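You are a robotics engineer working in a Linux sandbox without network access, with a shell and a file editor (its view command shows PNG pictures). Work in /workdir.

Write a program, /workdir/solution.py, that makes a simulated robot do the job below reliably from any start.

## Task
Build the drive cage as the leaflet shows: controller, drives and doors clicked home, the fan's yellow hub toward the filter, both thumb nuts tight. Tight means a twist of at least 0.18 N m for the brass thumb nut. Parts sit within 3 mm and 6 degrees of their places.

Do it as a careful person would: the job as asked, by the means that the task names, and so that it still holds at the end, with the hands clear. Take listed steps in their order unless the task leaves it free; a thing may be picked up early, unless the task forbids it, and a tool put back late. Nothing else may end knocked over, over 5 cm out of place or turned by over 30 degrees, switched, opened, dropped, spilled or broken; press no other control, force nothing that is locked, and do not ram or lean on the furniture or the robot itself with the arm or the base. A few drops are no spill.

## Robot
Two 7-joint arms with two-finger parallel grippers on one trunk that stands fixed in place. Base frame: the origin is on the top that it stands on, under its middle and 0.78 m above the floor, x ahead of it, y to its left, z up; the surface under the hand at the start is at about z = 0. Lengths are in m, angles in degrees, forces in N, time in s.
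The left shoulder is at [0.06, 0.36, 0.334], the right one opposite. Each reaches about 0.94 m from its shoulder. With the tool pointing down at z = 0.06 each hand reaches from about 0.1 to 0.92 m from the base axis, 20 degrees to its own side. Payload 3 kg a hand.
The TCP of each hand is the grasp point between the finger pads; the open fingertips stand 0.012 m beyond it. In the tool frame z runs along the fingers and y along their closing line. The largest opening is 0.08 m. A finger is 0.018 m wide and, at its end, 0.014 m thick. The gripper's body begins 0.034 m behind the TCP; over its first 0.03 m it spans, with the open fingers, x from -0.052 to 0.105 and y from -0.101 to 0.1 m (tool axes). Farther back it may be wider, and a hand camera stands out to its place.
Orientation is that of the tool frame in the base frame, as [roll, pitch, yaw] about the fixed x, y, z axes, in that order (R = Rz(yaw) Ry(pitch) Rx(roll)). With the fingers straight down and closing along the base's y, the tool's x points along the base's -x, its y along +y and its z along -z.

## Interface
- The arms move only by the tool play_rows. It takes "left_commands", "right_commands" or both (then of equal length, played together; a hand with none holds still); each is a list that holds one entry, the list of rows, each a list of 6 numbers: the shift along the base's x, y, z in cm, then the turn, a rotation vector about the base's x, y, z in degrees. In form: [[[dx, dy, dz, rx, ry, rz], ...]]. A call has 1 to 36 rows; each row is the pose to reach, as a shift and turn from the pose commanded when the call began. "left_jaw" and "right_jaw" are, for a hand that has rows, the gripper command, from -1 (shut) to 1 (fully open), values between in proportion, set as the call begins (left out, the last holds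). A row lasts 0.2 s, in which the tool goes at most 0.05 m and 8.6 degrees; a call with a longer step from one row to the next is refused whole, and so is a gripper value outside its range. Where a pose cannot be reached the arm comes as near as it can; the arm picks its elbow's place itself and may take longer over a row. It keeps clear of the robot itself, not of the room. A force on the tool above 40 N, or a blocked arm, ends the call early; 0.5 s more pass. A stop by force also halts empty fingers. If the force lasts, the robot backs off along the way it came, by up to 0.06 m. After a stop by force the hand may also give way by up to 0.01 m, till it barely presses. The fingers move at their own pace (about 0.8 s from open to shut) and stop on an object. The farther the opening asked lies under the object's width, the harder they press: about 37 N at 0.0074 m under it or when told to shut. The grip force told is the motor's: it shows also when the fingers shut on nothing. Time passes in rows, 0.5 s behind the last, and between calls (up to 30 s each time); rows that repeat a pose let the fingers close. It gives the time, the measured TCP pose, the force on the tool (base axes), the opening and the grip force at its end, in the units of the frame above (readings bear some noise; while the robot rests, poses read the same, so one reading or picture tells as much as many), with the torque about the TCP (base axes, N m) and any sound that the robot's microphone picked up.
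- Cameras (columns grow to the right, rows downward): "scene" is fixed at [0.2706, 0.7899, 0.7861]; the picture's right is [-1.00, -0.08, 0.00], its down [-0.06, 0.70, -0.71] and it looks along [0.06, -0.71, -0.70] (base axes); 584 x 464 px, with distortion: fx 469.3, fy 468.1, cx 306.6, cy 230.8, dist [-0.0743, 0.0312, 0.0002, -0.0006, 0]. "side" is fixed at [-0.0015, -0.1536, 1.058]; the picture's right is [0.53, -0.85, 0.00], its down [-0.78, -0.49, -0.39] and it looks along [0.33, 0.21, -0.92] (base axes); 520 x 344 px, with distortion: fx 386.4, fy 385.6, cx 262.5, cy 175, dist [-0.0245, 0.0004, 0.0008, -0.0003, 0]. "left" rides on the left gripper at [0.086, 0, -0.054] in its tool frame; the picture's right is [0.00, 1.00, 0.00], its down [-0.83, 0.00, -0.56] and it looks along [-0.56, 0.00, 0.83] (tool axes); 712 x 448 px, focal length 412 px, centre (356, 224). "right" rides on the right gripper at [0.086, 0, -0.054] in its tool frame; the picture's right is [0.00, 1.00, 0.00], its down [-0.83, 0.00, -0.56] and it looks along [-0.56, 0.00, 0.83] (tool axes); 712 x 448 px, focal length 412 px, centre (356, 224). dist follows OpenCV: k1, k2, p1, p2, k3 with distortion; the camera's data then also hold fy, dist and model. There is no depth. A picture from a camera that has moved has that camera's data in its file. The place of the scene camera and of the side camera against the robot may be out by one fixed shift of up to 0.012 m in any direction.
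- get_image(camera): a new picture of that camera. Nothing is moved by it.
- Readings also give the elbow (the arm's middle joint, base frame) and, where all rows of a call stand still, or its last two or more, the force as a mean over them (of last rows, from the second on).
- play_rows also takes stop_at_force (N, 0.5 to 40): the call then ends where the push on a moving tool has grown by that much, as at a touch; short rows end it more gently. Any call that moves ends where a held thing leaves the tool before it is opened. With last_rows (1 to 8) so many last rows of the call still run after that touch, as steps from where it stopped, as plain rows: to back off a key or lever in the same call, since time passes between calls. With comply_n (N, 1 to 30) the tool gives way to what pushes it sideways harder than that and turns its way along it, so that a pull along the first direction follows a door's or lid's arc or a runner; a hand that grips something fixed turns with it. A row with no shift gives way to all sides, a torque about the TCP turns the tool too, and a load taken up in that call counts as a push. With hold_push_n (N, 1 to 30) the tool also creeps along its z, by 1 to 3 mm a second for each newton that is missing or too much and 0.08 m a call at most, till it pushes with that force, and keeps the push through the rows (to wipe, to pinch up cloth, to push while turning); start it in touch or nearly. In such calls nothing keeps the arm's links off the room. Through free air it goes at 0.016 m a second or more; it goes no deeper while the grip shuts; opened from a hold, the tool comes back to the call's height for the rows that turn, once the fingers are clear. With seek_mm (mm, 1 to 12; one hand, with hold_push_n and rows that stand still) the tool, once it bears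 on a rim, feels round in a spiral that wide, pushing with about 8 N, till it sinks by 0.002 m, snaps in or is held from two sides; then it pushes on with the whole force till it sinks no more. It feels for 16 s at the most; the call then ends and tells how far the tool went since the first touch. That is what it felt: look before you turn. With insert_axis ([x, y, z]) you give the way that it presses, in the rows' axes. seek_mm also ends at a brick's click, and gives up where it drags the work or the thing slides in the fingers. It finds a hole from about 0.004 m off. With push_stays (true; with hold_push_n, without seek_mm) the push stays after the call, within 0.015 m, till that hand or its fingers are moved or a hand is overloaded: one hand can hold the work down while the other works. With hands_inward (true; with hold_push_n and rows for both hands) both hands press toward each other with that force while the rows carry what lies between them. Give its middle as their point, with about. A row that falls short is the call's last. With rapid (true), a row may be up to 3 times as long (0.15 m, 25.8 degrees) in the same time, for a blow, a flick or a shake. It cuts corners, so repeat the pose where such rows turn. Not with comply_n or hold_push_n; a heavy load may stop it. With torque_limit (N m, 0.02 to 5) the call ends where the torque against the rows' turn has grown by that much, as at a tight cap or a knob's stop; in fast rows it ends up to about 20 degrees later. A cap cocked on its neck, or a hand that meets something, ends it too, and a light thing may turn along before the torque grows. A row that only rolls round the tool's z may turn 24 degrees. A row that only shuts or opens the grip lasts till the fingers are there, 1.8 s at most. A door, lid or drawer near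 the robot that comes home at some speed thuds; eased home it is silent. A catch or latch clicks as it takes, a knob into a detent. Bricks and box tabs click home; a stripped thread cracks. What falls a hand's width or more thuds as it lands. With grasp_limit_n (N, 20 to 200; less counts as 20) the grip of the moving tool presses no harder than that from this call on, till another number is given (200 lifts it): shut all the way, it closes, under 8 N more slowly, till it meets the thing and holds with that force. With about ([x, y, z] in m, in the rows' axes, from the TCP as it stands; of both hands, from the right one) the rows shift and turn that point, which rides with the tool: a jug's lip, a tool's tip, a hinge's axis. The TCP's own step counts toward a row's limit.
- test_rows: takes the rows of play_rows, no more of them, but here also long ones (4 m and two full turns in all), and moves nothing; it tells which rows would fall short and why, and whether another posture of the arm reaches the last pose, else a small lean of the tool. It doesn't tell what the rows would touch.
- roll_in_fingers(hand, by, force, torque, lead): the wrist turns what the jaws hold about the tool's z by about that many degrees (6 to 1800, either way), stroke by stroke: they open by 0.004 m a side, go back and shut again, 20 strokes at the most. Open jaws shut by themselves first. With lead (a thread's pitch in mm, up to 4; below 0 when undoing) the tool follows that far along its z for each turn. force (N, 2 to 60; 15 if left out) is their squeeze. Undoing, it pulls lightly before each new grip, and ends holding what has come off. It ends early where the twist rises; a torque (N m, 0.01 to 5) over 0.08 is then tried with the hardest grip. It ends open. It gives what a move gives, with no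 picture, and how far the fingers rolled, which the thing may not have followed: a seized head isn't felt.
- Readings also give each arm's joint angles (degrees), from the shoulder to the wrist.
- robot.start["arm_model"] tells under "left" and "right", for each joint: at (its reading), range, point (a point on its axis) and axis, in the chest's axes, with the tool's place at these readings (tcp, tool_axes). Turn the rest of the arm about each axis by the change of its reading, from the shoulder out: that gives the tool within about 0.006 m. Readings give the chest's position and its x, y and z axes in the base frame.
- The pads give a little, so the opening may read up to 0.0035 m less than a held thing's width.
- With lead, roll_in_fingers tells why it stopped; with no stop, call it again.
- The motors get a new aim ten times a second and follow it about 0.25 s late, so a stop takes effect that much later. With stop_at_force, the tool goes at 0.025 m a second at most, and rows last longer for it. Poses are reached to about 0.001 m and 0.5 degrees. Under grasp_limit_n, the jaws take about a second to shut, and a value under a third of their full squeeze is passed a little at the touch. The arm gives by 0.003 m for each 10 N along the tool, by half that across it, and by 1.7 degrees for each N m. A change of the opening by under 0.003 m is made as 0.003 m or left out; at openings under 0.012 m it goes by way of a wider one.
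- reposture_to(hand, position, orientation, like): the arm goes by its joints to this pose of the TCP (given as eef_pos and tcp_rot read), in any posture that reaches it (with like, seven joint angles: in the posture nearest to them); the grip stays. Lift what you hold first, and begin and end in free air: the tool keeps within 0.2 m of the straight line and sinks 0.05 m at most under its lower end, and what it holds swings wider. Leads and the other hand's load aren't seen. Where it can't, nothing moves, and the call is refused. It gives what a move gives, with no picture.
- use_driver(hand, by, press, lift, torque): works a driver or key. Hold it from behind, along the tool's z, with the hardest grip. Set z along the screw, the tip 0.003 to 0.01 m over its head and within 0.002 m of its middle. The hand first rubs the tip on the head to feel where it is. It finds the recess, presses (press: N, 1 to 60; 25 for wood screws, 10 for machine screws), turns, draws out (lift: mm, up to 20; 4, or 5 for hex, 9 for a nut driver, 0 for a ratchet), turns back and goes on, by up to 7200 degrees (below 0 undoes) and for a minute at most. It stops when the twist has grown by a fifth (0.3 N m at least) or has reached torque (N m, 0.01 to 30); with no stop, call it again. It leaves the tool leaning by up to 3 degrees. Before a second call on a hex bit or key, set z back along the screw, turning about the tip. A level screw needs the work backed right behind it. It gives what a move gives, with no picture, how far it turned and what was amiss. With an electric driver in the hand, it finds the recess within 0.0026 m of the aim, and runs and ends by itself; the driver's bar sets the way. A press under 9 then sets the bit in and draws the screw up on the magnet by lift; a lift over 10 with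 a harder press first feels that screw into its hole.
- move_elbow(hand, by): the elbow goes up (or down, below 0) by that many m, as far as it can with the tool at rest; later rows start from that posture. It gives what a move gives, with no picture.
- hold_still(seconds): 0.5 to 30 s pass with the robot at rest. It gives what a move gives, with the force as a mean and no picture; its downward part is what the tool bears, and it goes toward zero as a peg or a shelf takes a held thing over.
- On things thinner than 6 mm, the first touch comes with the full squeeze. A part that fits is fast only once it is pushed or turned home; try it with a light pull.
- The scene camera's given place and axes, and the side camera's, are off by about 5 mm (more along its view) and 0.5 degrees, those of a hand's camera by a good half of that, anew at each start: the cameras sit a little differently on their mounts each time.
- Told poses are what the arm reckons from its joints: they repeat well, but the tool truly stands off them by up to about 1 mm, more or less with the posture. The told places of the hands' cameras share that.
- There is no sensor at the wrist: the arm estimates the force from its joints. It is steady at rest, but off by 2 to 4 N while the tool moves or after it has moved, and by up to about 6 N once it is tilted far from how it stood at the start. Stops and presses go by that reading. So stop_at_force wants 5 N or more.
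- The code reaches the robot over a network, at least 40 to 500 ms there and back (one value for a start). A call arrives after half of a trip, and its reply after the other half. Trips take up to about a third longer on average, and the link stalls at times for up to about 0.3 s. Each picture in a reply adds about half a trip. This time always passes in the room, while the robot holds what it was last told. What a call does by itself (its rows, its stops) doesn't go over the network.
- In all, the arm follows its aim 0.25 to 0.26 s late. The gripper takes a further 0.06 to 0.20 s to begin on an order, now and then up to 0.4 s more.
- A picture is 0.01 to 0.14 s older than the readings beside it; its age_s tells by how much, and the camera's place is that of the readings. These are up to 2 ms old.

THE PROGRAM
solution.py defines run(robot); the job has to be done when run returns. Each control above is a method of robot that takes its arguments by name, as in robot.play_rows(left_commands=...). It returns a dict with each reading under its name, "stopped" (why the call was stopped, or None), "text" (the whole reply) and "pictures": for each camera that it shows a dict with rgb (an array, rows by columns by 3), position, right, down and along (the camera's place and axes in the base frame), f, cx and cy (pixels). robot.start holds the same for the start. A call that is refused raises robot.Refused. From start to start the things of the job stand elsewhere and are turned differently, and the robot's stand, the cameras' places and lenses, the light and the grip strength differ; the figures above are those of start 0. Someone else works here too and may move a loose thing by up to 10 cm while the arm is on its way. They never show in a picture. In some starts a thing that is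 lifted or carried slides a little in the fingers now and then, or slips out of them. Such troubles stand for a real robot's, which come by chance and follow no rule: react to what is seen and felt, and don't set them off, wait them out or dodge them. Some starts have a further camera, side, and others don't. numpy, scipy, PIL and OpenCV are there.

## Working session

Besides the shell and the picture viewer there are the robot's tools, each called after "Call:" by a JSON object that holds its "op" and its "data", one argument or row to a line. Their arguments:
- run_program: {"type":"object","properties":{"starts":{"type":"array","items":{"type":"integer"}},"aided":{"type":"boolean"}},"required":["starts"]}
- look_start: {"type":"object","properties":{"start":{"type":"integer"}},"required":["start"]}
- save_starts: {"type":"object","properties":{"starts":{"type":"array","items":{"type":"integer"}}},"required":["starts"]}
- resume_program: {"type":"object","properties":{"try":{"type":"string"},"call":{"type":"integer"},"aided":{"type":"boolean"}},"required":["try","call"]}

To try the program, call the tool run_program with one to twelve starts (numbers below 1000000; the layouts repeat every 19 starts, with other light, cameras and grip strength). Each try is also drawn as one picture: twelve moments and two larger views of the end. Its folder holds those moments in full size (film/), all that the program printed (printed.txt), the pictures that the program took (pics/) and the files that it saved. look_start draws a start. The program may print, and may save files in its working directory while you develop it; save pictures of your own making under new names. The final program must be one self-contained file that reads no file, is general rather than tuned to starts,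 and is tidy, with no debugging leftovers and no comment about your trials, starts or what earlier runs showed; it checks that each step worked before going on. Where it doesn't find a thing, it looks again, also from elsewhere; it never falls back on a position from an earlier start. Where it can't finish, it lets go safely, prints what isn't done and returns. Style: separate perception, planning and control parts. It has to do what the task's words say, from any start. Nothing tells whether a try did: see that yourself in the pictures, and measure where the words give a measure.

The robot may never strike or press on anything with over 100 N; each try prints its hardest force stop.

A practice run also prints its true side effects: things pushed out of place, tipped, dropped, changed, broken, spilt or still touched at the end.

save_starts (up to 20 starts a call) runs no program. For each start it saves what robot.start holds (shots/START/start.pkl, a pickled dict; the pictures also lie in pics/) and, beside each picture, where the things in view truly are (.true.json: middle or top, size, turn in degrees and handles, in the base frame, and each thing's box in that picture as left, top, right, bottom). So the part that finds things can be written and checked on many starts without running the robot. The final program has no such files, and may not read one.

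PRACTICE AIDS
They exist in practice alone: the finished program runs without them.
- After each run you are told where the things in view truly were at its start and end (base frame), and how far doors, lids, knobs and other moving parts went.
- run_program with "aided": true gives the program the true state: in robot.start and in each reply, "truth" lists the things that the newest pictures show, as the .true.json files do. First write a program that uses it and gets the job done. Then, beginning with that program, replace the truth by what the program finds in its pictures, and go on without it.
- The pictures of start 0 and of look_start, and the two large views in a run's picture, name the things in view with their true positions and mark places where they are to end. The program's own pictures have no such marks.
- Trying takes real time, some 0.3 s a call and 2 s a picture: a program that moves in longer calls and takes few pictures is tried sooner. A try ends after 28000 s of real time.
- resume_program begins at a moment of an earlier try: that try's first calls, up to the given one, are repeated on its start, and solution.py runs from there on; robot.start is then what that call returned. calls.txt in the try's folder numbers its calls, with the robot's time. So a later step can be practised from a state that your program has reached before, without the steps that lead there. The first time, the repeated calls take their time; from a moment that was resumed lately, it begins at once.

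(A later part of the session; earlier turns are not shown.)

```bash
cd /workdir && cat src/h_grasps.py src/i_planner.py
```

```text
# --- Grasps.

class Grasp:
    """How the tool holds a part: its pose in the part's frame, the width between the pads, and the opening
    that the fingers come with. Of the grasps in one family only the best that fits is tried."""

    def __init__(self, hold, width, opening, cost=0.0, family=None, slack=0.0):
        self.hold, self.width, self.opening, self.cost, self.family = hold, width, opening, cost, family
        self.slack = slack  # how much the width may change as the part settles between the pads


PAD = np.array(list(itertools.product(np.linspace(-8, 8, 7), [0], np.linspace(-6, 10.5, 12)))) * MM


def pinches(kind, across, faces, patch, points, leans, spares=(12, 8), cost=0.0):
    """Grasps that close along the part's "x" or "y" on two faces. `patch` is their extent in the other two
    axes, where the TCP lies at one of `points`; all in mm. The tool leans about the closing line."""
    axis, width, grasps = "xy".index(across), np.ptp(faces) * MM, []
    upright = turn("z", 90 - 90 * axis) @ DOWN
    for (u, v), lean, flip in itertools.product(points, leans, (0, 180)):
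        hold = shift(*np.insert([u, v], axis, np.mean(faces)) * MM) @ turn(across, lean) @ upright @ turn("z", flip)
        pad = np.delete(carry(hold, PAD), axis, 1) / MM
        touching = np.all((pad >= np.min(patch, 1)) & (pad <= np.max(patch, 1)), 1).mean()
        if touching >= 0.14:
            grasps += [Grasp(hold, width, min(0.08, width + spare * MM),
                             cost + (1 - touching) + abs(u - points[0][0]) / 100 + 0.15 * rank,
                             (across, faces, lean, flip, round(u / 20))) for rank, spare in enumerate(spares)]
    return [g for g, room in zip(grasps, hand_room(grasps, np.eye(4), HULLS[kind])) if room > 0.8 * MM]


def hand_room(grasps, pose, room):
    """For each grasp of a part at `pose`, the gap between the open hand and the room."""
    gaps, openings = np.zeros(len(grasps)), np.round([g.opening for g in grasps], 4)
    for opening in np.unique(openings):
        same = np.flatnonzero(openings == opening)
        tools = pose @ np.array([grasps[i].hold for i in same])
        gaps[same] = hand_boxes(opening).at(tools).clearances(room, far=0.004).reshape(len(same), -1).min(1)
    return gaps


def grid(us, vs):
    return list(itertools.product(us, vs))


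@functools.cache
def grasps_of(kind):
    """Plates are taken by their faces, or by their edges where they lie flat; doors by the ends of their grip."""
    upright, steep = (0, 12, -12, 24, -24), (0, 66, -66, 75, -75)
    if kind == "controller":
        return (pinches(kind, "x", (-4, 4), (pm(19.5), (3, 52.5)), grid((0, 7, -7), (46, 49, 52)), upright, (10, 8))
                + pinches(kind, "y", pm(35), ((-8, 4), pm(55)), grid(range(-10, 9), (46,)), steep, (10,), 0.6))
    if kind == "drive":
        return (pinches(kind, "x", pm(3.5), (pm(35), pm(50)), grid((0, 12, -12, 24, -24), (43, 47)), upright)
                + pinches(kind, "y", pm(35), (pm(3.5), pm(50)), grid(range(-12, 13), (43,)), steep, (10,), 0.6))
    if kind == "fan":
        return (pinches(kind, "x", pm(7.5), (pm(35), pm(35)), grid((0, 12, -12), (30,)), upright)
                + pinches(kind, "y", pm(35), (pm(7.5), pm(35)), grid(range(-10, 11, 2), (29,)), steep, (10,), 0.6))
    if kind == "filter":
        return (pinches(kind, "x", pm(2.5), ((-29, -5), (40, 64.5)), grid((-17,), (58, 61)), upright)
                + pinches(kind, "y", pm(34), (pm(3.5), (-64, 46)), grid(range(-12, 13), (38,)), steep, (12,), 0.6))
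    if kind == "door":
        return pinches(kind, "y", (-34.3, -2.3), (pm(4), (-0.9, 14.4)), grid([0, *range(-12, 13)], range(7, 19)),
                       (0, 15, -15, 70, -70, 80, -80, 100, -100, 115, -115), (10, 6))
    if kind == "bar":
        return pinches(kind, "y", pm(9), (pm(110), pm(4)), grid((0, 38, -38, 44, -44), (4, 9.5)), (0,), (10, 7))
    return [Grasp(turn("z", yaw) @ g.hold, g.width, g.opening, g.cost, yaw) for yaw in range(0, 360, 30)
            for g in pinches(kind, "y", pm(12.8), (pm(9), (-2.5, 6.5)), [(0, 7.5), (0, 10)], (0,))[::2]]


@functools.cache
def skin_of(kind):
    """Points all over a part's surface."""
    shape, random, points = SHAPES[kind], np.random.default_rng(0), [SHAPES[kind].points]
    for eye in itertools.product((-1, 1), repeat=3):
        aims = random.uniform(shape.corners.min(0), shape.corners.max(0), (1500, 3))
        depth = shape.cast(np.array(eye, float), unit(aims - eye))[0]
        points.append((eye + unit(aims - eye) * depth[:, None])[np.isfinite(depth)])
    return np.vstack(points)


def rough_grasps(thing):
    """Grasps from above on whatever edges a part offers as it lies: good enough to move it to a better spot."""
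    skin, middle = carry(thing.pose, skin_of(thing.kind)), carry(thing.pose, thing.shape.centre)
    long = thing.pose[:2, np.argmax(np.ptp(thing.shape.corners, axis=0) * np.linalg.norm(thing.pose[:2, :3], axis=0))]
    turns = range(0, 360, 30 if thing.kind == "nut" else 90)
    lowest, highest, grasps = skin[:, 2].min(), skin[:, 2].max(), []
    for yaw, lean, along, depth in itertools.product(turns, (0, 20, -20, 38, -38), (0, 0.4, -0.4, 0.7, -0.7), (8, 4, 0, -4, -8)):
        tool = shift(*middle[:2], highest - depth * MM) @ turn("z", yaw + np.degrees(np.arctan2(long[1], long[0])))
        tool = tool @ shift(x=along * thing.shape.radius) @ turn("y", lean) @ DOWN
        local = carry(inverse(tool), skin)
        between = local[np.all((local[:, ::2] >= PAD.min(0)[::2]) & (local[:, ::2] <= PAD.max(0)[::2]), 1)]
        if len(between) < 15 or not 3 * MM < np.ptp(between[:, 1]) < 0.072:
            continue
        low, high = between[:, 1].min(), between[:, 1].max()
        first, second = (between[np.abs(between[:, 1] - face) < 0.6 * MM][:, ::2] for face in (low, high))
        askew = np.linalg.norm(first[:, None] - second, axis=2).min() / (high - low)
        if askew < 0.45:
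            cost = 2 + askew + abs(along) / 2 + (tool[2, 3] - lowest) * 10 + np.abs(np.r_[first, second][:, 0].mean()) * 50
            grasps += [Grasp(inverse(thing.pose) @ tool @ shift(y=(low + high) / 2), high - low,
                             min(0.08, high - low + spare * MM), cost + 0.2 * rank, ("rough", yaw, lean), slack=0.004)
                       for rank, spare in enumerate((14, 9))]
    return [g for g, room in zip(grasps, hand_room(grasps, np.eye(4), HULLS[thing.kind])) if room > -MM]


# --- Ways for the arms.

CRUISE = 0.19  # nothing but the leaflet is higher than this
HOVER, RELEASE = 0.008, 0.007  # a part is lined up this far over its mouth; the fingers let go by so much
FINGERTIP, LEAST_OPENING = 0.0122, 0.0125
PRESS_POINTS = {"controller": (-3.2, 0, 55), "drive": (0, 0, 50), "fan": (0, 0, 35), "filter": (0, -17, 64.5),
                "door": (0, -11, 14.4)}
AIMS = ("ready", "upright", "elsewhere")  # why a part is set down: to go in next, to turn it, or only to free it
ROUTE_MARGIN, LINK_MARGIN, HAND_MARGIN = 0.015, 0.006, 0.0008


def trace(start, *goals, step=0.012, turn_step=6.0):
    """Poses in even steps along straight lines through the goals."""
    poses = []
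    for goal in goals:
        distance, angle = gap_between(start, goal)
        count = int(max(1, np.ceil(distance / step), np.ceil(angle / turn_step)))
        poses += blend(start, goal, np.arange(1, count + 1) / count)
        start = goal
    return poses


def raised(pose, gear, height=CRUISE):
    """The pose straight above, at which all of the gear is at least at that height."""
    return shift(z=max(0.0, height - gear.at(pose).corners()[..., 2].min())) @ pose


def released(grasp):
    """The opening at which the fingers have let go."""
    return float(np.clip(grasp.width + RELEASE, LEAST_OPENING, 0.08))


def lean_of(tool):
    return 180 - tilt_of(tool)


class Way:
    """A stretch of tool poses. The arm comes to the first one through free air with `gear` (its hand and load),
    and goes on in straight lines; `checks` are pairs of boxes (hand, room) that must stay apart there."""

    def __init__(self, arm, poses, gear, checks=()):
        self.arm, self.poses, self.gear, self.checks = arm, poses, gear, checks
        self.postures, self.cost = None, np.inf


class Planner:
    def __init__(self, scene, arms):
        self.scene, self.arms = scene, arms

    def room(self, without=()):
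        return sum((arm.body.base for arm in self.arms), self.scene.boxes(without))

    def partner(self, arm):
        return next(other for other in self.arms if other is not arm)

    @staticmethod
    def sweep(arm, postures, gear):
        return arm.body.boxes(postures, slice(1, None)) + gear.at(arm.linkage.state(postures)[0])

    def follows(self, way, posture, room):
        """The postures along a way from a first one, if the arm can follow it and its links stay clear."""
        postures = way.arm.linkage.follow(posture, trace(way.poses[0], *way.poses, step=0.04, turn_step=10))
        if postures is None or way.arm.linkage.leeway(postures).min() < 4:
            return None
        return postures if way.arm.body.boxes(postures, slice(1, None)).clearance(room) > LINK_MARGIN else None

    def solve(self, way, room):
        """Chooses the postures for a way. Returns it, or None where there are none."""
        arm = way.arm
        if (way.gear.at(way.poses[0]).clearance(room) < ROUTE_MARGIN + 0.003
                or any(hand.clearance(around) < HAND_MARGIN for hand, around in way.checks)):
            return None
        starts = arm.linkage.postures(way.poses[0])
        if not len(starts):
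            return None
        efforts = arm.linkage.strain(starts) + np.abs(starts - arm.q).max(1) / 300
        tried = []
        for index in np.argsort(efforts):
            if len(tried) == 10 or efforts[index] > way.cost:
                break
            if all(np.abs(starts[index] - q).max() > 12 for q in tried):
                tried.append(starts[index])
                if self.sweep(arm, starts[index], way.gear).clearance(room) > ROUTE_MARGIN + 0.003:
                    postures = self.follows(way, starts[index], room)
                    if postures is not None:
                        cost = arm.linkage.strain(postures).max() + np.abs(starts[index] - arm.q).max() / 300
                        if cost < way.cost:
                            way.postures, way.cost = postures, cost
        return way if way.postures is not None else None

    def shortcut(self, way, room):
        """The postures of a short straight move to the start of a way, where that does as well as a route."""
        arm = way.arm
        distance, angle = gap_between(arm.aim, way.poses[0])
        if distance > 0.2 or angle > 45:
            return None
        postures = self.follows(Way(arm, [arm.aim, way.poses[0]], way.gear), arm.q, room)
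        onward = None if postures is None else self.follows(way, postures[-1], room)
        if (onward is None or arm.linkage.strain(onward).max() > way.cost + 0.3
                or arm.gear().at(trace(arm.aim, way.poses[0])).clearance(room) < min(
                    ROUTE_MARGIN, arm.gear().at(arm.aim).clearance(room) - MM)):
            return None
        return np.vstack([postures, onward])

    # Routes through free air: straight lines in the joints.

    def swing(self, arm, a, b):
        return a + np.linspace(0, 1, 2 + int(np.abs(b - a).max() / 4))[:, None] * (b - a)

    def passable(self, arm, a, b, gear, room, margin):
        postures = self.swing(arm, a, b)
        points = arm.linkage.state(postures)[0][:, :3, 3]
        line = unit(points[-1] - points[0])
        along = np.clip((points - points[0]) @ line, 0, np.linalg.norm(points[-1] - points[0]))
        return (np.linalg.norm(points - points[0] - np.outer(along, line), axis=1).max() < 0.17
                and points[:, 2].min() > points[[0, -1], 2].min() - 0.035
                and self.sweep(arm, postures, gear).clearance(room) > margin)

    def stopovers(self, arm, goal, gear, room):
        """Free postures that a route to the goal may pass through."""
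        random = np.random.default_rng(1)
        shares = random.uniform(-0.1, 1.1, (240, 1))
        spread = np.array([18, 18, 12, 18, 12, 18, 20]) * np.linspace(0.4, 1.8, len(shares))[:, None]
        postures = arm.q + shares * (goal - arm.q) + spread * random.normal(size=spread.shape)
        tools = arm.linkage.state(postures)[0]
        postures = postures[(arm.linkage.leeway(postures) > 10) & (tools[:, 2, 2] < -0.5) & (tools[:, 2, 3] > CRUISE)
                            & (arm.linkage.strain(postures) < 1.6)]
        return list(itertools.islice((q for q in postures if self.sweep(arm, q, gear).clearance(room) > 0.025), 45))

    def route(self, arm, goal, gear, room, banned=()):
        """The postures by which the arm gets to a goal posture, or None."""
        margin = min(ROUTE_MARGIN, self.sweep(arm, np.array([arm.q, goal]), gear).clearance(room) - 0.002)
        if margin < -0.012:
            return None
        if not banned and self.passable(arm, arm.q, goal, gear, room, margin):
            return [goal]
        stops = [arm.q, goal] + self.stopovers(arm, goal, gear, room)
        queue, reached = [(0.0, 0.0, [0])], set()
        while queue:
            _, cost, path = heapq.heappop(queue)
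            if path[-1] in reached:
                continue
            if len(path) > 1:
                a, b = stops[path[-2]], stops[path[-1]]
                if (len(path) == 2 and any(np.abs(b - q).max() < 1 for q in banned)
                        or not self.passable(arm, a, b, gear, room, margin)):
                    continue
            if path[-1] == 1:
                return [stops[i] for i in path[1:]]
            reached.add(path[-1])
            for index in set(range(len(stops))) - reached:
                total = cost + 30 + np.abs(stops[index] - stops[path[-1]]).max()
                heapq.heappush(queue, (total + np.abs(goal - stops[index]).max() + 30 * (index != 1), total, path + [index]))
        return None

    # Ways to look, to stand aside, to pick and to place.

    def viewings(self, arm, target, views, blinds=NO_BOXES, avoid=NO_BOXES):
        """Yields the ways to those views (distance, heading, pitch from straight down) that can be taken."""
        room = self.room([self.partner(arm).load])
        for distance, yaw, pitch in views:
            optic = np.degrees(np.arccos(arm.mount[2, 2]))
            tool = turn("z", yaw) @ turn("y", optic - pitch) @ DOWN
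            camera = tool @ arm.mount
            tool[:3, 3] = target - distance * camera[:3, 2] - camera[:3, 3]
            ray = Boxes.spanning((pm(1), pm(1), (20, distance / MM - 60))).at(tool @ arm.mount)
            if ray.clearance(blinds) > 0:
                way = self.solve(Way(arm, [tool], arm.gear()), room + avoid)
                if way and way.cost < 2.0:
                    yield way

    def observings(self, way, place):
        """Yields ways for the other hand to see a part that comes along a way into its place, by its face."""
        other, cage = self.partner(way.arm), self.scene.cage
        target = carry(cage.pose, [*place.pose[:2, 3], RIM * MM + 0.03])
        yaw = -other.side * abs(heading(cage.pose))
        views = [(d, yaw + more, pitch) for pitch, more, d in itertools.product((55, 45), (0, 20, -20, 45, -45), (0.33, 0.4))]
        avoid = (self.sweep(way.arm, way.postures, way.gear) + way.arm.boxes()).grown(12)
        return self.viewings(other, target, views, PALM.at(way.poses[1]), avoid)

    def parkings(self, arm, avoid):
        """Yields ways to poses that leave the room `avoid` free."""
        room = self.room([arm.load]) + avoid
        for x, y, z, yaw in ((0.4, 0.42, 0.42, 0), (0.3, 0.42, 0.55, 0), (0.45, 0.44, 0.62, 0), (0.35, 0.55, 0.5, 30),
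                             (0.2, 0.4, 0.7, 0), (0.5, 0.3, 0.75, 0)):
            way = self.solve(Way(arm, [shift(x, arm.side * y, z) @ turn("z", arm.side * yaw) @ DOWN], arm.gear()), room)
            if way:
                yield way

    def picking(self, arm, thing, grasp):
        """The way to a grasp from where the hand's camera sees it, and up again."""
        tool, hand = thing.pose @ grasp.hold, hand_boxes(grasp.opening)
        room, others = self.room(), self.room([thing])
        top = raised(tool, HULLS[thing.kind].at(inverse(grasp.hold)) + hand)
        for back in (max(0.11, 0.2 - tool[2, 3]), 0.11):
            entry = tool @ shift(z=-back)
            checks = [(hand.at(trace(entry, tool)), room), (hand.at(trace(tool, top)), others)]
            way = self.solve(Way(arm, [entry, tool, top], hand, checks), room)
            if way:
                return way
        return None

    def lowest_rise(self, arm, grasp, place, seated):
        """How far over its seat a part still is where the hand can take it no lower; None if that is too high."""
        rises = np.arange(place.drop, -1e-6, -MM)
        hands = hand_boxes(released(grasp)).at([shift(z=z) @ seated @ grasp.hold for z in rises])
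        free = hands.clearances(self.room([arm.load]), far=0.004).reshape(len(rises), -1).min(1)
        count = np.cumprod(free > 1.5 * HAND_MARGIN).sum()
        return rises[count - 1] if count else None

    def placing(self, arm, kind, grasp, place, symmetries=None):
        """The way that brings a held part over its place and as far down as the hand can go."""
        room, hand = self.room([arm.load]), hand_boxes(released(grasp))
        gear, best = hand + HULLS[kind].at(inverse(grasp.hold)), None
        for symmetry in symmetries or place.symmetries:
            seated = self.scene.cage.pose @ place.pose @ symmetry
            rise = self.lowest_rise(arm, grasp, place, seated)
            if rise is not None:
                lowest, hover = (shift(z=z) @ seated @ grasp.hold for z in (rise, place.entry + HOVER))
                entry = raised(hover, gear)
                way = self.solve(Way(arm, [entry, hover, lowest], gear, [(hand.at(trace(entry, hover)), room)]), room)
                if way and (best is None or way.cost < best.cost):
                    way.symmetry, best = symmetry, way
        return best

    def pressing(self, thing, last):
        """The way of shut fingertips onto the top of a part in the cage; its second pose touches it."""
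        room, hand, top = self.room(), hand_boxes(0.0), np.array(PRESS_POINTS[thing.kind]) * MM
        ways = []
        for arm, yaw in grid(self.arms, (90, -90, 0, 180)):
            touch = thing.pose @ shift(*top) @ shift(z=FINGERTIP) @ turn("z", yaw) @ DOWN
            checks = [(hand.at(shift(z=-2 * MM) @ touch), self.room([thing]))]
            way = self.solve(Way(arm, [raised(touch, hand), touch], hand_boxes(arm.gap), checks), room)
            if way:
                ways.append((way.cost + (arm is not last) + gap_between(arm.aim, touch)[1] / 100, way))
        return min(ways, key=lambda option: option[0])[1] if ways else None

    def grasp_options(self, thing, arms, grasps=None):
        """Triples of a cost, an arm and a grasp that leaves the hand clear of everything, the likeliest first."""
        grasps = [g for g in (grasps_of(thing.kind) if grasps is None else grasps) if lean_of(thing.pose @ g.hold) < 48]
        best = {}
        for grasp, gap in zip(grasps, hand_room(grasps, thing.pose, self.room([thing]))):
            cost = grasp.cost + lean_of(thing.pose @ grasp.hold) / 100 + max(0.0, 0.002 - gap) * 100
            if gap > 1.3 * HAND_MARGIN and cost < best.get(grasp.family, (np.inf,))[0]:
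                best[grasp.family] = cost, grasp
        options = [(cost + max(0.0, -thing.pose[1, 3] * arm.side) * 3 + thing.tries.count((arm, grasp.family)), arm, grasp)
                   for cost, grasp in best.values() for arm in arms]
        return sorted(options, key=lambda option: option[0])

    def grasp_again(self, arm, thing, grasp, planned):
        """The grasp of the same family for a part that was seen anew; None if the part is far from where it was
        planned for, or if none fits."""
        if thing.kind == "nut":
            thing.pose = thing.pose @ turn("z", heading(inverse(thing.pose) @ planned))
        distance, angle = gap_between(planned, thing.pose)
        if distance > 0.015 or angle > 12:
            return None
        family = [g for g in (rough_grasps(thing) if grasp.slack else grasps_of(thing.kind)) if g.family == grasp.family]
        return next((option[2] for option in self.grasp_options(thing, [arm], family)), None)

    def fetching(self, thing, place, arms, last=None, enough=0.0):
        """The best arm, grasp and way to pick a part so that it can go straight into its place."""
        best = (np.inf, None)
        for cost, arm, grasp in self.grasp_options(thing, arms):
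            cost += 0.0 if arm is last else 0.3
            if cost + 0.5 < best[0]:
                placing = self.placing(arm, thing.kind, grasp, place)
                way = placing and self.picking(arm, thing, grasp)
                if way and cost + way.cost + placing.cost < best[0]:
                    best = cost + way.cost + placing.cost, (thing, grasp, way)
                    if best[0] < enough:
                        break
        return best

    def next_pick(self, things, place, last):
        """The part, grasp and way to pick next: for the place if one will do, else to set it down in a better way."""
        plan = min((self.fetching(thing, place, self.arms, last) for thing in things), key=lambda option: option[0])[1]
        if plan:
            return plan
        for aim in AIMS:
            options = [(*option, thing) for thing in things
                       for option in self.grasp_options(thing, self.arms, rough_grasps(thing) if aim == "elsewhere" else None)]
            for _, arm, grasp, thing in sorted(options, key=lambda option: option[0]):
                way = self.stances_for(thing, grasp, aim) and self.picking(arm, thing, grasp)
                if way and self.setting_down(arm, thing, grasp, place, aim):
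                    return thing, grasp, way
        raise Trouble(f"no hand can take a {place.kind}")

    @staticmethod
    def stances_for(thing, grasp, aim):
        """The poses at the table's origin in which a grasp can set a part down for an aim, the most upright first."""
        tilt, lying = tilt_of(thing.pose), frame((0, 0, 0), thing.pose[:3, :3])
        limit = {"ready": 45 if thing.kind == "door" else 95, "upright": tilt - 10, "elsewhere": tilt + 10}[aim]
        poses = [s.pose for s in sorted(STANCES[thing.kind], key=lambda s: s.tilt) if s.steady and s.tilt < limit]
        if aim == "elsewhere":
            poses.append(shift(z=-carry(lying, thing.shape.corners)[:, 2].min()) @ lying)
        return [pose for pose in poses if lean_of(pose @ grasp.hold) < 48
                and hand_boxes(released(grasp)).at(pose @ grasp.hold).corners()[..., 2].min() > -2 * MM]

    def free_spots(self, arm, thing):
        """Points on the table with room around them, those that lie well for the arm first."""
        (near, far), (right, left) = self.scene.extent
        points = np.array(grid(np.arange(max(near, 0.15), far - 0.08, 0.03), np.arange(right + 0.08, left - 0.08, 0.03)))
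        probes = Boxes.spanning((pm(1), pm(1), (2, 100))).at([shift(x, y) for x, y in points])
        things = sum((t.boxes() for t in self.scene.things if t is not thing), MAST)
        gaps = probes.clearances(sum((other.body.base for other in self.arms), things), far=0.12)
        costs = (np.linalg.norm(points - [0.48, 0.25 * arm.side], axis=1)
                 + 0.5 * np.linalg.norm(points - thing.pose[:2, 3], axis=1) - 3 * gaps)
        spots = []
        for index in np.argsort(costs):
            if gaps[index] > thing.shape.radius + 0.015 and all(np.linalg.norm(points[index] - s) > 0.07 for s in spots):
                spots.append(points[index])
        return spots

    def setting_down(self, arm, thing, grasp, place, aim):
        """A pose on the table that serves an aim, and the way to set the part down in it; None if there is none."""
        room, hand = self.room([thing]), hand_boxes(released(grasp))
        gear, now = hand + HULLS[thing.kind].at(inverse(grasp.hold)), thing.pose @ grasp.hold
        for stance, spot in grid(self.stances_for(thing, grasp, aim), self.free_spots(arm, thing)[:10]):
            poses = [shift(*spot) @ turn("z", yaw) @ stance for yaw in range(0, 360, 30)]
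            best = None
            for pose in sorted(poses, key=lambda p: gap_between(p @ grasp.hold, now)[1]):
                tool = shift(z=max(0.8 * MM, MM - hand.at(pose @ grasp.hold).corners()[..., 2].min())) @ pose @ grasp.hold
                entry, away = raised(tool, gear, 0.1), tool @ shift(z=-0.11)
                checks = [(hand.at(trace(entry, tool, away)), room)]
                way = self.solve(Way(arm, [entry, tool, away], gear, checks), room)
                if way and way.cost < 1.5 and (best is None or way.cost < best[1].cost - 0.3):
                    if self.could_take(thing, pose, place, aim):
                        best = pose, way
            if best:
                return best
        return None

    def could_take(self, thing, pose, place, aim):
        """Whether a part could be taken on from a pose: into its place, or else into a more upright stance."""
        now, thing.pose = thing.pose, pose
        try:
            return self.fetching(thing, place, self.arms, enough=np.inf)[1] is not None or aim != "ready" and any(
                self.stances_for(thing, grasp, "upright") and self.picking(arm, thing, grasp)
                for _, arm, grasp in self.grasp_options(thing, self.arms))
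        finally:
            thing.pose = now
```

```bash
cd /workdir && cat src/j_motion.py dev/debug.py
```

```text
# ======================================================================================
# Control
# ======================================================================================

class Trouble(Exception):
    """A step didn't go as planned."""


class NoWay(Trouble):
    """An arm finds no route."""


def nearest_rotation(matrix):
    left, _, right = np.linalg.svd(np.asarray(matrix, float))
    return left @ right


def camera_axes(data):
    return nearest_rotation(np.c_[data["right"], data["down"], data["along"]])


class Arm:
    """The state of one arm. `aim` is the commanded pose and `tool` the measured one."""

    def __init__(self, hand, start):
        self.hand, self.load, self.grasp = hand, None, None
        chest = frame(start["chest position"], nearest_rotation(np.transpose(start["chest axes"])))
        self.linkage = Linkage(start["arm_model"][hand], chest)
        self.body = ArmBody(self.linkage)
        self.side = np.sign(self.linkage.shoulder[1])
        self.home = shift(0.4, 0.42 * self.side, 0.42) @ DOWN
        self.read(start)
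        self.aim = self.tool
        self.mount = inverse(self.tool) @ frame(start["pictures"][hand]["position"], camera_axes(start["pictures"][hand]))

    def read(self, reply):
        def value(name):
            return np.array(reply[f"{self.hand}_{name}"], float)

        self.q, self.gap, self.force = value("joint angles"), float(value("finger_gap")), value("force")
        self.tool = frame(value("eef_pos"), Rotation.from_euler("xyz", value("tcp_rot"), degrees=True).as_matrix())
        if self.load:
            self.load.pose = self.tool @ inverse(self.grasp.hold)

    def take(self, thing, grasp):
        """Notes that the fingers hold a thing where it now is."""
        self.load, self.grasp = thing, copy.copy(grasp)
        self.grasp.hold = inverse(thing.pose) @ self.tool

    def gear(self):
        """The hand and what it holds, in the tool frame."""
        held = HULLS[self.load.kind].at(inverse(self.grasp.hold)) if self.load else NO_BOXES
        return hand_boxes(self.gap) + held

    def boxes(self):
        return self.body.boxes(self.q) + self.gear().at(self.tool)

    def grips(self, grasp):
        return max(0.0015, grasp.width - grasp.slack - 0.0038) < self.gap < grasp.width + grasp.slack + 0.002


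class Motion:
    """Moves the arms and takes their pictures."""

    def __init__(self, robot, arms, planner):
        self.robot, self.arms, self.planner = robot, arms, planner
        self.clicks = 0

    def call(self, control, **arguments):
        log_before()  #D
        reply = getattr(self.robot, control)(**arguments)
        for arm in self.arms:
            arm.read(reply)
        self.clicks += any(sound in str(reply.get("heard")) for sound in ("snap", "click"))
        log_reply(control, reply)  #D
        return reply

    def snap(self, arm):
        reply = self.robot.get_image(camera=arm.hand)
        data = reply["pictures"][arm.hand]
        other = self.planner.partner(arm)
        tool = frame(arm.tool[:3, 3], camera_axes(data) @ arm.mount[:3, :3].T)
        fingers = fingers_shape(arm.gap)
        around = MAST + arm.body.base + other.body.base + arm.body.boxes(arm.q, slice(3)) + other.boxes()
        picture = Picture(data, arm.hand, tool, arm.gap,
                          [(fingers, tool), (fingers_shape(other.gap), other.tool), (PALM_SHAPE, other.tool)],
                          [carry(tool, solid.corners) for solid in fingers.solids] + list(around.corners()))
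        log_picture(reply, picture)  #D
        return picture

    def move(self, arm, *goals, step=0.04, guard=None, opening=None):
        """Moves in straight lines through the goals. With `guard` it stops where the force has grown by so many
        newtons, and returns whether it got there."""
        poses = trace(arm.aim, *goals, step=step, turn_step=min(8.0, 400 * step))
        while poses:
            start, batch, poses = arm.aim, poses[:35], poses[35:]
            rows = [np.r_[(p[:3, 3] - start[:3, 3]) * 100, np.degrees(rotation_vector(p[:3, :3] @ start[:3, :3].T))].tolist()
                    for p in batch + batch[-1:]]
            arguments = {f"{arm.hand}_commands": [rows]}
            if guard:
                arguments["stop_at_force"] = guard
            if opening is not None:
                arguments[f"{arm.hand}_jaw"] = float(np.clip(opening / 0.04 - 1, -1, 1))
            stopped = self.call("play_rows", **arguments)["stopped"]
            arm.aim = batch[-1]
            if stopped:
                self.stopped_on(arm, trace(start, *batch, step=0.2 * MM), stopped)
                if guard and "the force on the tool" in stopped:
                    return False
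                raise Trouble(f"the {arm.hand} arm was stopped: {stopped}")
        distance, angle = gap_between(arm.aim, arm.tool)
        if not guard and (distance > 0.004 or angle > 2.5):
            arm.aim = arm.tool
            raise Trouble(f"the {arm.hand} arm fell short")
        return True

    @staticmethod
    def stopped_on(arm, line, why):
        """After a stop the commanded pose is the measured one, or the nearest to it on the line."""
        nearest = min(line, key=lambda pose: np.linalg.norm(pose[:3, 3] - arm.tool[:3, 3]))
        arm.aim = nearest if "row's line" in why else arm.tool

    def set_fingers(self, arm, opening):
        if abs(opening - arm.gap) > MM:
            self.move(arm, arm.aim, opening=opening)

    def swing(self, arm, posture, pose):
        """Goes by the joints to a pose. Returns False if the robot refuses."""
        try:
            reply = self.call("reposture_to", hand=arm.hand, position=pose[:3, 3].tolist(), like=posture.tolist(),
                              orientation=Rotation.from_matrix(pose[:3, :3]).as_euler("xyz", degrees=True).tolist())
        except self.robot.Refused:
            log("refused", arm.hand, arm.q, posture)  #D
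            return False
        log(" swing", arm.hand, np.abs(arm.q - posture).max())  #D
        distance, angle = gap_between(pose, arm.tool)
        arm.aim = pose
        if reply["stopped"] or distance > 0.004 or angle > 2.5:
            arm.aim = arm.tool
            raise Trouble(f"the {arm.hand} arm didn't get there: {reply['stopped']}")
        return True

    def reach(self, way, may_disturb=True):
        """Brings an arm to the start of a way. The other arm stands aside where it is too near."""
        arm, planner = way.arm, self.planner
        partner, room, banned = planner.partner(arm), planner.room([arm.load]), []
        needed = planner.sweep(arm, way.postures, way.gear)
        for _ in range(10):
            around = room if may_disturb else room + partner.boxes().grown(15)
            near = planner.shortcut(way, around)
            route = [] if near is not None else planner.route(arm, way.postures[0], arm.gear(), around, banned)
            if route is None:
                break
            postures = near if near is not None else np.vstack(
                [planner.swing(arm, a, b) for a, b in zip([arm.q] + route, route)])
            if may_disturb and not self.stand_aside(partner, needed + planner.sweep(arm, postures, arm.gear()), banned):
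                may_disturb = False
                if not self.stand_aside(partner, needed):
                    break
            elif near is not None:
                self.move(arm, way.poses[0])
                return
            elif self.swing(arm, route[0], way.poses[0] if len(route) == 1 else arm.linkage.state(route[0])[0][0]):
                if len(route) == 1:
                    return
                banned = []
            else:
                banned.append(route[0])
        raise NoWay(f"there is no free way for the {arm.hand} arm")

    def reach_any(self, ways, may_disturb=True):
        """Goes to the first of a few ways that there is a route to; returns it, or None."""
        for way in itertools.islice(ways, 4):
            try:
                self.reach(way, may_disturb)
                return way
            except NoWay:
                pass
        return None

    def stand_aside(self, arm, needed, wide=False):
        """Moves an arm out of the room that the other one needs. Returns False if it can't."""
        margin = 90 if wide else 25
        if needed.clearance(arm.boxes().grown(margin)) > 0:
            return True
        ways = self.planner.parkings(arm, (needed + self.planner.partner(arm).boxes()).grown(margin))
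        return self.reach_any(ways, may_disturb=False) is not None

    def rise(self, arm):
        """Takes a hand up into free air by the first of some straight ways that is clear."""
        room = self.planner.room([arm.load])
        for back in (0.0, 0.04, 0.1):
            away = arm.aim @ shift(z=-back)
            poses = [away, raised(away, arm.gear())]
            hands = hand_boxes(arm.gap).at(trace(arm.aim, *poses))
            if hands.clearance(room) > min(0.0, hand_boxes(arm.gap).at(arm.aim).clearance(room)) - MM:
                break
        else:
            poses = [raised(arm.aim, arm.gear())]
        self.move(arm, blend(arm.aim, poses[0], [1])[0], *poses[1:], step=0.02)
import pickle, time, os, glob, traceback
import warnings; warnings.filterwarnings("ignore", message="Gimbal")
np.set_printoptions(precision=2, suppress=True, linewidth=170)
DEV = dict(t=0.0, truth=[], log=open('log.txt', 'w'), rec=open('record.pkl', 'wb'), n=0, t0=time.time())
TRUE_NAMES = {'controller': 'controller board', 'drive': 'slim drive', 'fan': 'cage fan', 'filter': 'dust filter', 'door': 'bay door', 'bar': 'lock bar', 'nut': 'brass thumb nut'}
def fmt(v):
    if isinstance(v, np.ndarray) and v.shape == (4, 4):
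        return "<%s|%s>" % (" ".join("%.1f" % x for x in v[:3, 3] * 1e3), " ".join("%.1f" % x for x in Rotation.from_matrix(v[:3, :3]).as_euler('xyz', degrees=True)))
    return "%.2f" % v if isinstance(v, (float, np.floating)) else str(v)
def log(*a):
    print("[%.0f %.0f]" % (DEV['t'], time.time() - DEV['t0']), *map(fmt, a), file=DEV['log'], flush=True)
def dev_state():
    j = DEV['job']; th = j.scene.things
    def g(x): return None if x is None else dict(x.__dict__)
    return dict(t=DEV['t'], things=[(t.kind, t.pose, t.merit, None if t.place is None else j.places.index(t.place), {k: v for k, v in t.__dict__.items() if isinstance(v, (bool, int, float)) and k != 'merit'}) for t in th],
                extent=j.scene.extent, surveyed=j.scene.surveyed, mounts=j.vision.mounts, greys=j.vision.greys, done=j.done, clicks=j.motion.clicks,
                job={k: v for k, v in j.__dict__.items() if isinstance(v, (bool, int, float, dict)) or k == 'lost'},
                arms=[dict(aim=a.aim, tool=a.tool, q=a.q, gap=a.gap, mount=a.mount, load=th.index(a.load) if a.load in th else None, grasp=g(a.grasp)) for a in j.arms])
def dev_restore(j, s, readings=False):
    j.scene.things = []
    for kind, pose, merit, place, more in s['things']:
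        t = Thing(kind, pose, merit); t.place = None if place is None else j.places[place]; t.__dict__.update(more); j.scene.things.append(t)
    j.scene.extent, j.scene.surveyed, j.vision.mounts, j.vision.greys, j.done, j.motion.clicks = s['extent'], s['surveyed'], s['mounts'], s['greys'], s['done'], s['clicks']
    j.__dict__.update(s['job'])
    for a, d in zip(j.arms, s['arms']):
        a.aim, a.mount = d['aim'], d['mount']
        if readings: a.tool, a.q, a.gap = d['tool'], d['q'], d['gap']
        if d['load'] is not None:
            a.load = j.scene.things[d['load']]; a.grasp = Grasp(None, 0, 0); a.grasp.__dict__.update(d['grasp'])
def dev_records(folder):
    out = []
    with open(folder + '/record.pkl', 'rb') as f:
        while True:
            try: out.append(pickle.load(f))
            except (EOFError, pickle.UnpicklingError): return out
def log_before():
    pickle.dump(('state', dev_state()), DEV['rec']); DEV['rec'].flush()
def log_reply(control, reply):
    DEV['t'] = reply['t']; DEV['reply'] = reply
    head = reply['text'][:reply['text'].index('t: ')].strip()
    extra = {k: v for k, v in reply.items() if k not in DEV['keys'] and k != 'truth' and 'joints allow' not in k and 'mean force' not in k and 'stopped in' not in k and 'stops so far' not in k}
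    if head or extra or reply['stopped']:
        log('   !', control, (head or reply['stopped'] or '').replace("; the commanded pose now lies on the row's line, as far along as the tool got", ' (line)').replace('the force on the tool changed by as much as was asked', 'FORCE'), extra or '', *[a.force for a in DEV['job'].arms])
def log_picture(reply, picture):
    data = reply['pictures'][picture.hand]; DEV['truth'] = reply.get('truth', []); DEV['n'] += 1
    small = {k: v for k, v in data.items() if k != 'rgb'}; small['png'] = cv2.imencode('.png', np.asarray(data['rgb'], np.uint8))[1]
    picture.n = DEV['n']; log('    pic', DEV['n'], picture.hand)
    pickle.dump(('picture', DEV['n'], small, picture.hand, picture.tool, picture.gap, picture.robot, DEV['truth'], dev_state()), DEV['rec']); DEV['rec'].flush()
    DEV.setdefault('seen', []).append(DEV['truth'])
def nearest_truth(thing, truth):
    c = [t for t in truth if t['name'] == TRUE_NAMES.get(thing.kind)]
    if not c: return ''
    t = min(c, key=lambda t: np.linalg.norm(np.array(t['centre']) - thing.pose[:3, 3]))
    return "err %s yaw %s tilt %s" % (np.round((thing.pose[:3, 3] - t['centre']) * 1e3, 1), t['yaw'], t['tilt'])
def log_truth(thing):
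    if DEV['truth']: log('      truth', thing.kind, nearest_truth(thing, DEV['truth']))
def log_scene(s):
    truth = [t for ts in DEV.get('seen', []) for t in ts]
    for t in s.scene.things: log('   ', t.kind, t.merit, t.pose, nearest_truth(t, truth))
def log_begin(job, robot):
    DEV['job'] = job; DEV['keys'] = set(robot.start) | {'arm_model'}; DEV['t'] = robot.start['t']
    if robot.start['t'] > 0.01:
        states = [r[1] for r in dev_records('/workdir/runs/' + open('/workdir/dev/resume.txt').read().strip()) if r[0] == 'state']
        s = min(states, key=lambda s: abs(s['t'] - robot.start['t'])); log('resumed at', s['t'], robot.start['t'])
        dev_restore(job, s)
real_run = run
def run(robot):
    if robot.start['t'] > 0.01:
        first = pickle.load(open('/workdir/runs/' + open('/workdir/dev/resume.txt').read().strip() + '/start.pkl', 'rb'))
        robot.start['arm_model'] = first['arm_model']; robot.start['pictures'] = first['pictures']
    pickle.dump({k: v for k, v in robot.start.items()}, open('start.pkl', 'wb'))
    try: real_run(robot)
    except SystemExit: log_before()
    except Exception: log(traceback.format_exc()); print(traceback.format_exc()[-900:])
    print('real time %.0f s, robot %.0f s, %d pictures' % (time.time() - DEV['t0'], DEV['t'], DEV['n']))
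```

Call:
{"op": "resume_program", "data": {
  "try": "020_start0",
  "call": 492,
  "aided": true
}}

```text
start 0: the program ran to its end; ended at 1789 s after 415 calls; force stops 0; side effects: none; picture: runs/021_start0/film.png
truly, at the start (base frame, m): cage fan middle [0.305, -0.248, 0.043], turned -73.0 degrees; dust filter middle [0.377, 0.466, 0.072], turned -97.0 degrees; lock bar middle [0.463, -0.129, 0.019], turned -96.0 degrees; slim drive middle [0.358, 0.312, 0.058], turned -97.0 degrees; slim drive middle [0.362, 0.341, 0.058], turned -97.0 degrees; slim drive middle [0.365, 0.371, 0.058], turned -97.0 degrees; slim drive middle [0.369, 0.401, 0.058], turned -97.0 degrees; bay door middle [0.512, 0.17, 0.011], turned -63.0 degrees; bay door middle [0.229, 0.133, 0.011], turned 138.0 degrees; bay door middle [0.232, -0.307, 0.011], turned 63.0 degrees; bay door middle [0.466, 0.066, 0.011], turned -8.0 degrees; brass thumb nut middle [0.179, 0.045, 0.007], turned -82.0 degrees; brass thumb nut middle [0.532, -0.161, 0.007], turned -49.0 degrees; controller board middle [0.373, 0.43, 0.063], turned -97.0 degrees; drive cage leaflet middle [0.695, 0.067, 0.133], turned -89.0 degrees; lock bar rest middle [0.443, -0.127, 0.008], turned -96.0 degrees
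truly, at the end (base frame, m): cage fan middle [0.34, 0.078, 0.097], turned -90.0 degrees; dust filter middle [0.34, 0.05, 0.084], turned -90.0 degrees; lock bar middle [0.362, 0.13, 0.139], turned -90.0 degrees; slim drive middle [0.34, 0.132, 0.07], turned -90.0 degrees; slim drive middle [0.34, 0.108, 0.07], turned -90.0 degrees; slim drive middle [0.34, 0.156, 0.07], turned -90.0 degrees; slim drive middle [0.34, 0.18, 0.07], turned -90.0 degrees; bay door middle [0.34, 0.108, 0.136], turned -90.0 degrees; bay door middle [0.34, 0.156, 0.136], turned -90.0 degrees; bay door middle [0.34, 0.132, 0.136], turned -91.0 degrees; bay door middle [0.34, 0.18, 0.136], turned -90.0 degrees; brass thumb nut middle [0.179, 0.045, 0.007], turned -82.0 degrees; brass thumb nut middle [0.362, 0.23, 0.15], turned -60.0 degrees; controller board middle [0.34, 0.203, 0.075], turned -90.0 degrees; drive cage frame middle [0.34, 0.13, 0.083], turned -90.0 degrees; drive rest middle [0.368, 0.389, 0.014], turned -97.0 degrees
door: it isn't where it was
door: the door can't be found
door: the door can't be found
door: the left arm didn't get there: stopped (left hand): the held thing left the tool; the commanded pose is now the measured one
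door: it isn't where it was
nut: it has turned in the fingers
nut: it has turned in the fingers
real time 509 s, robot 1789 s, 152 pictures
```

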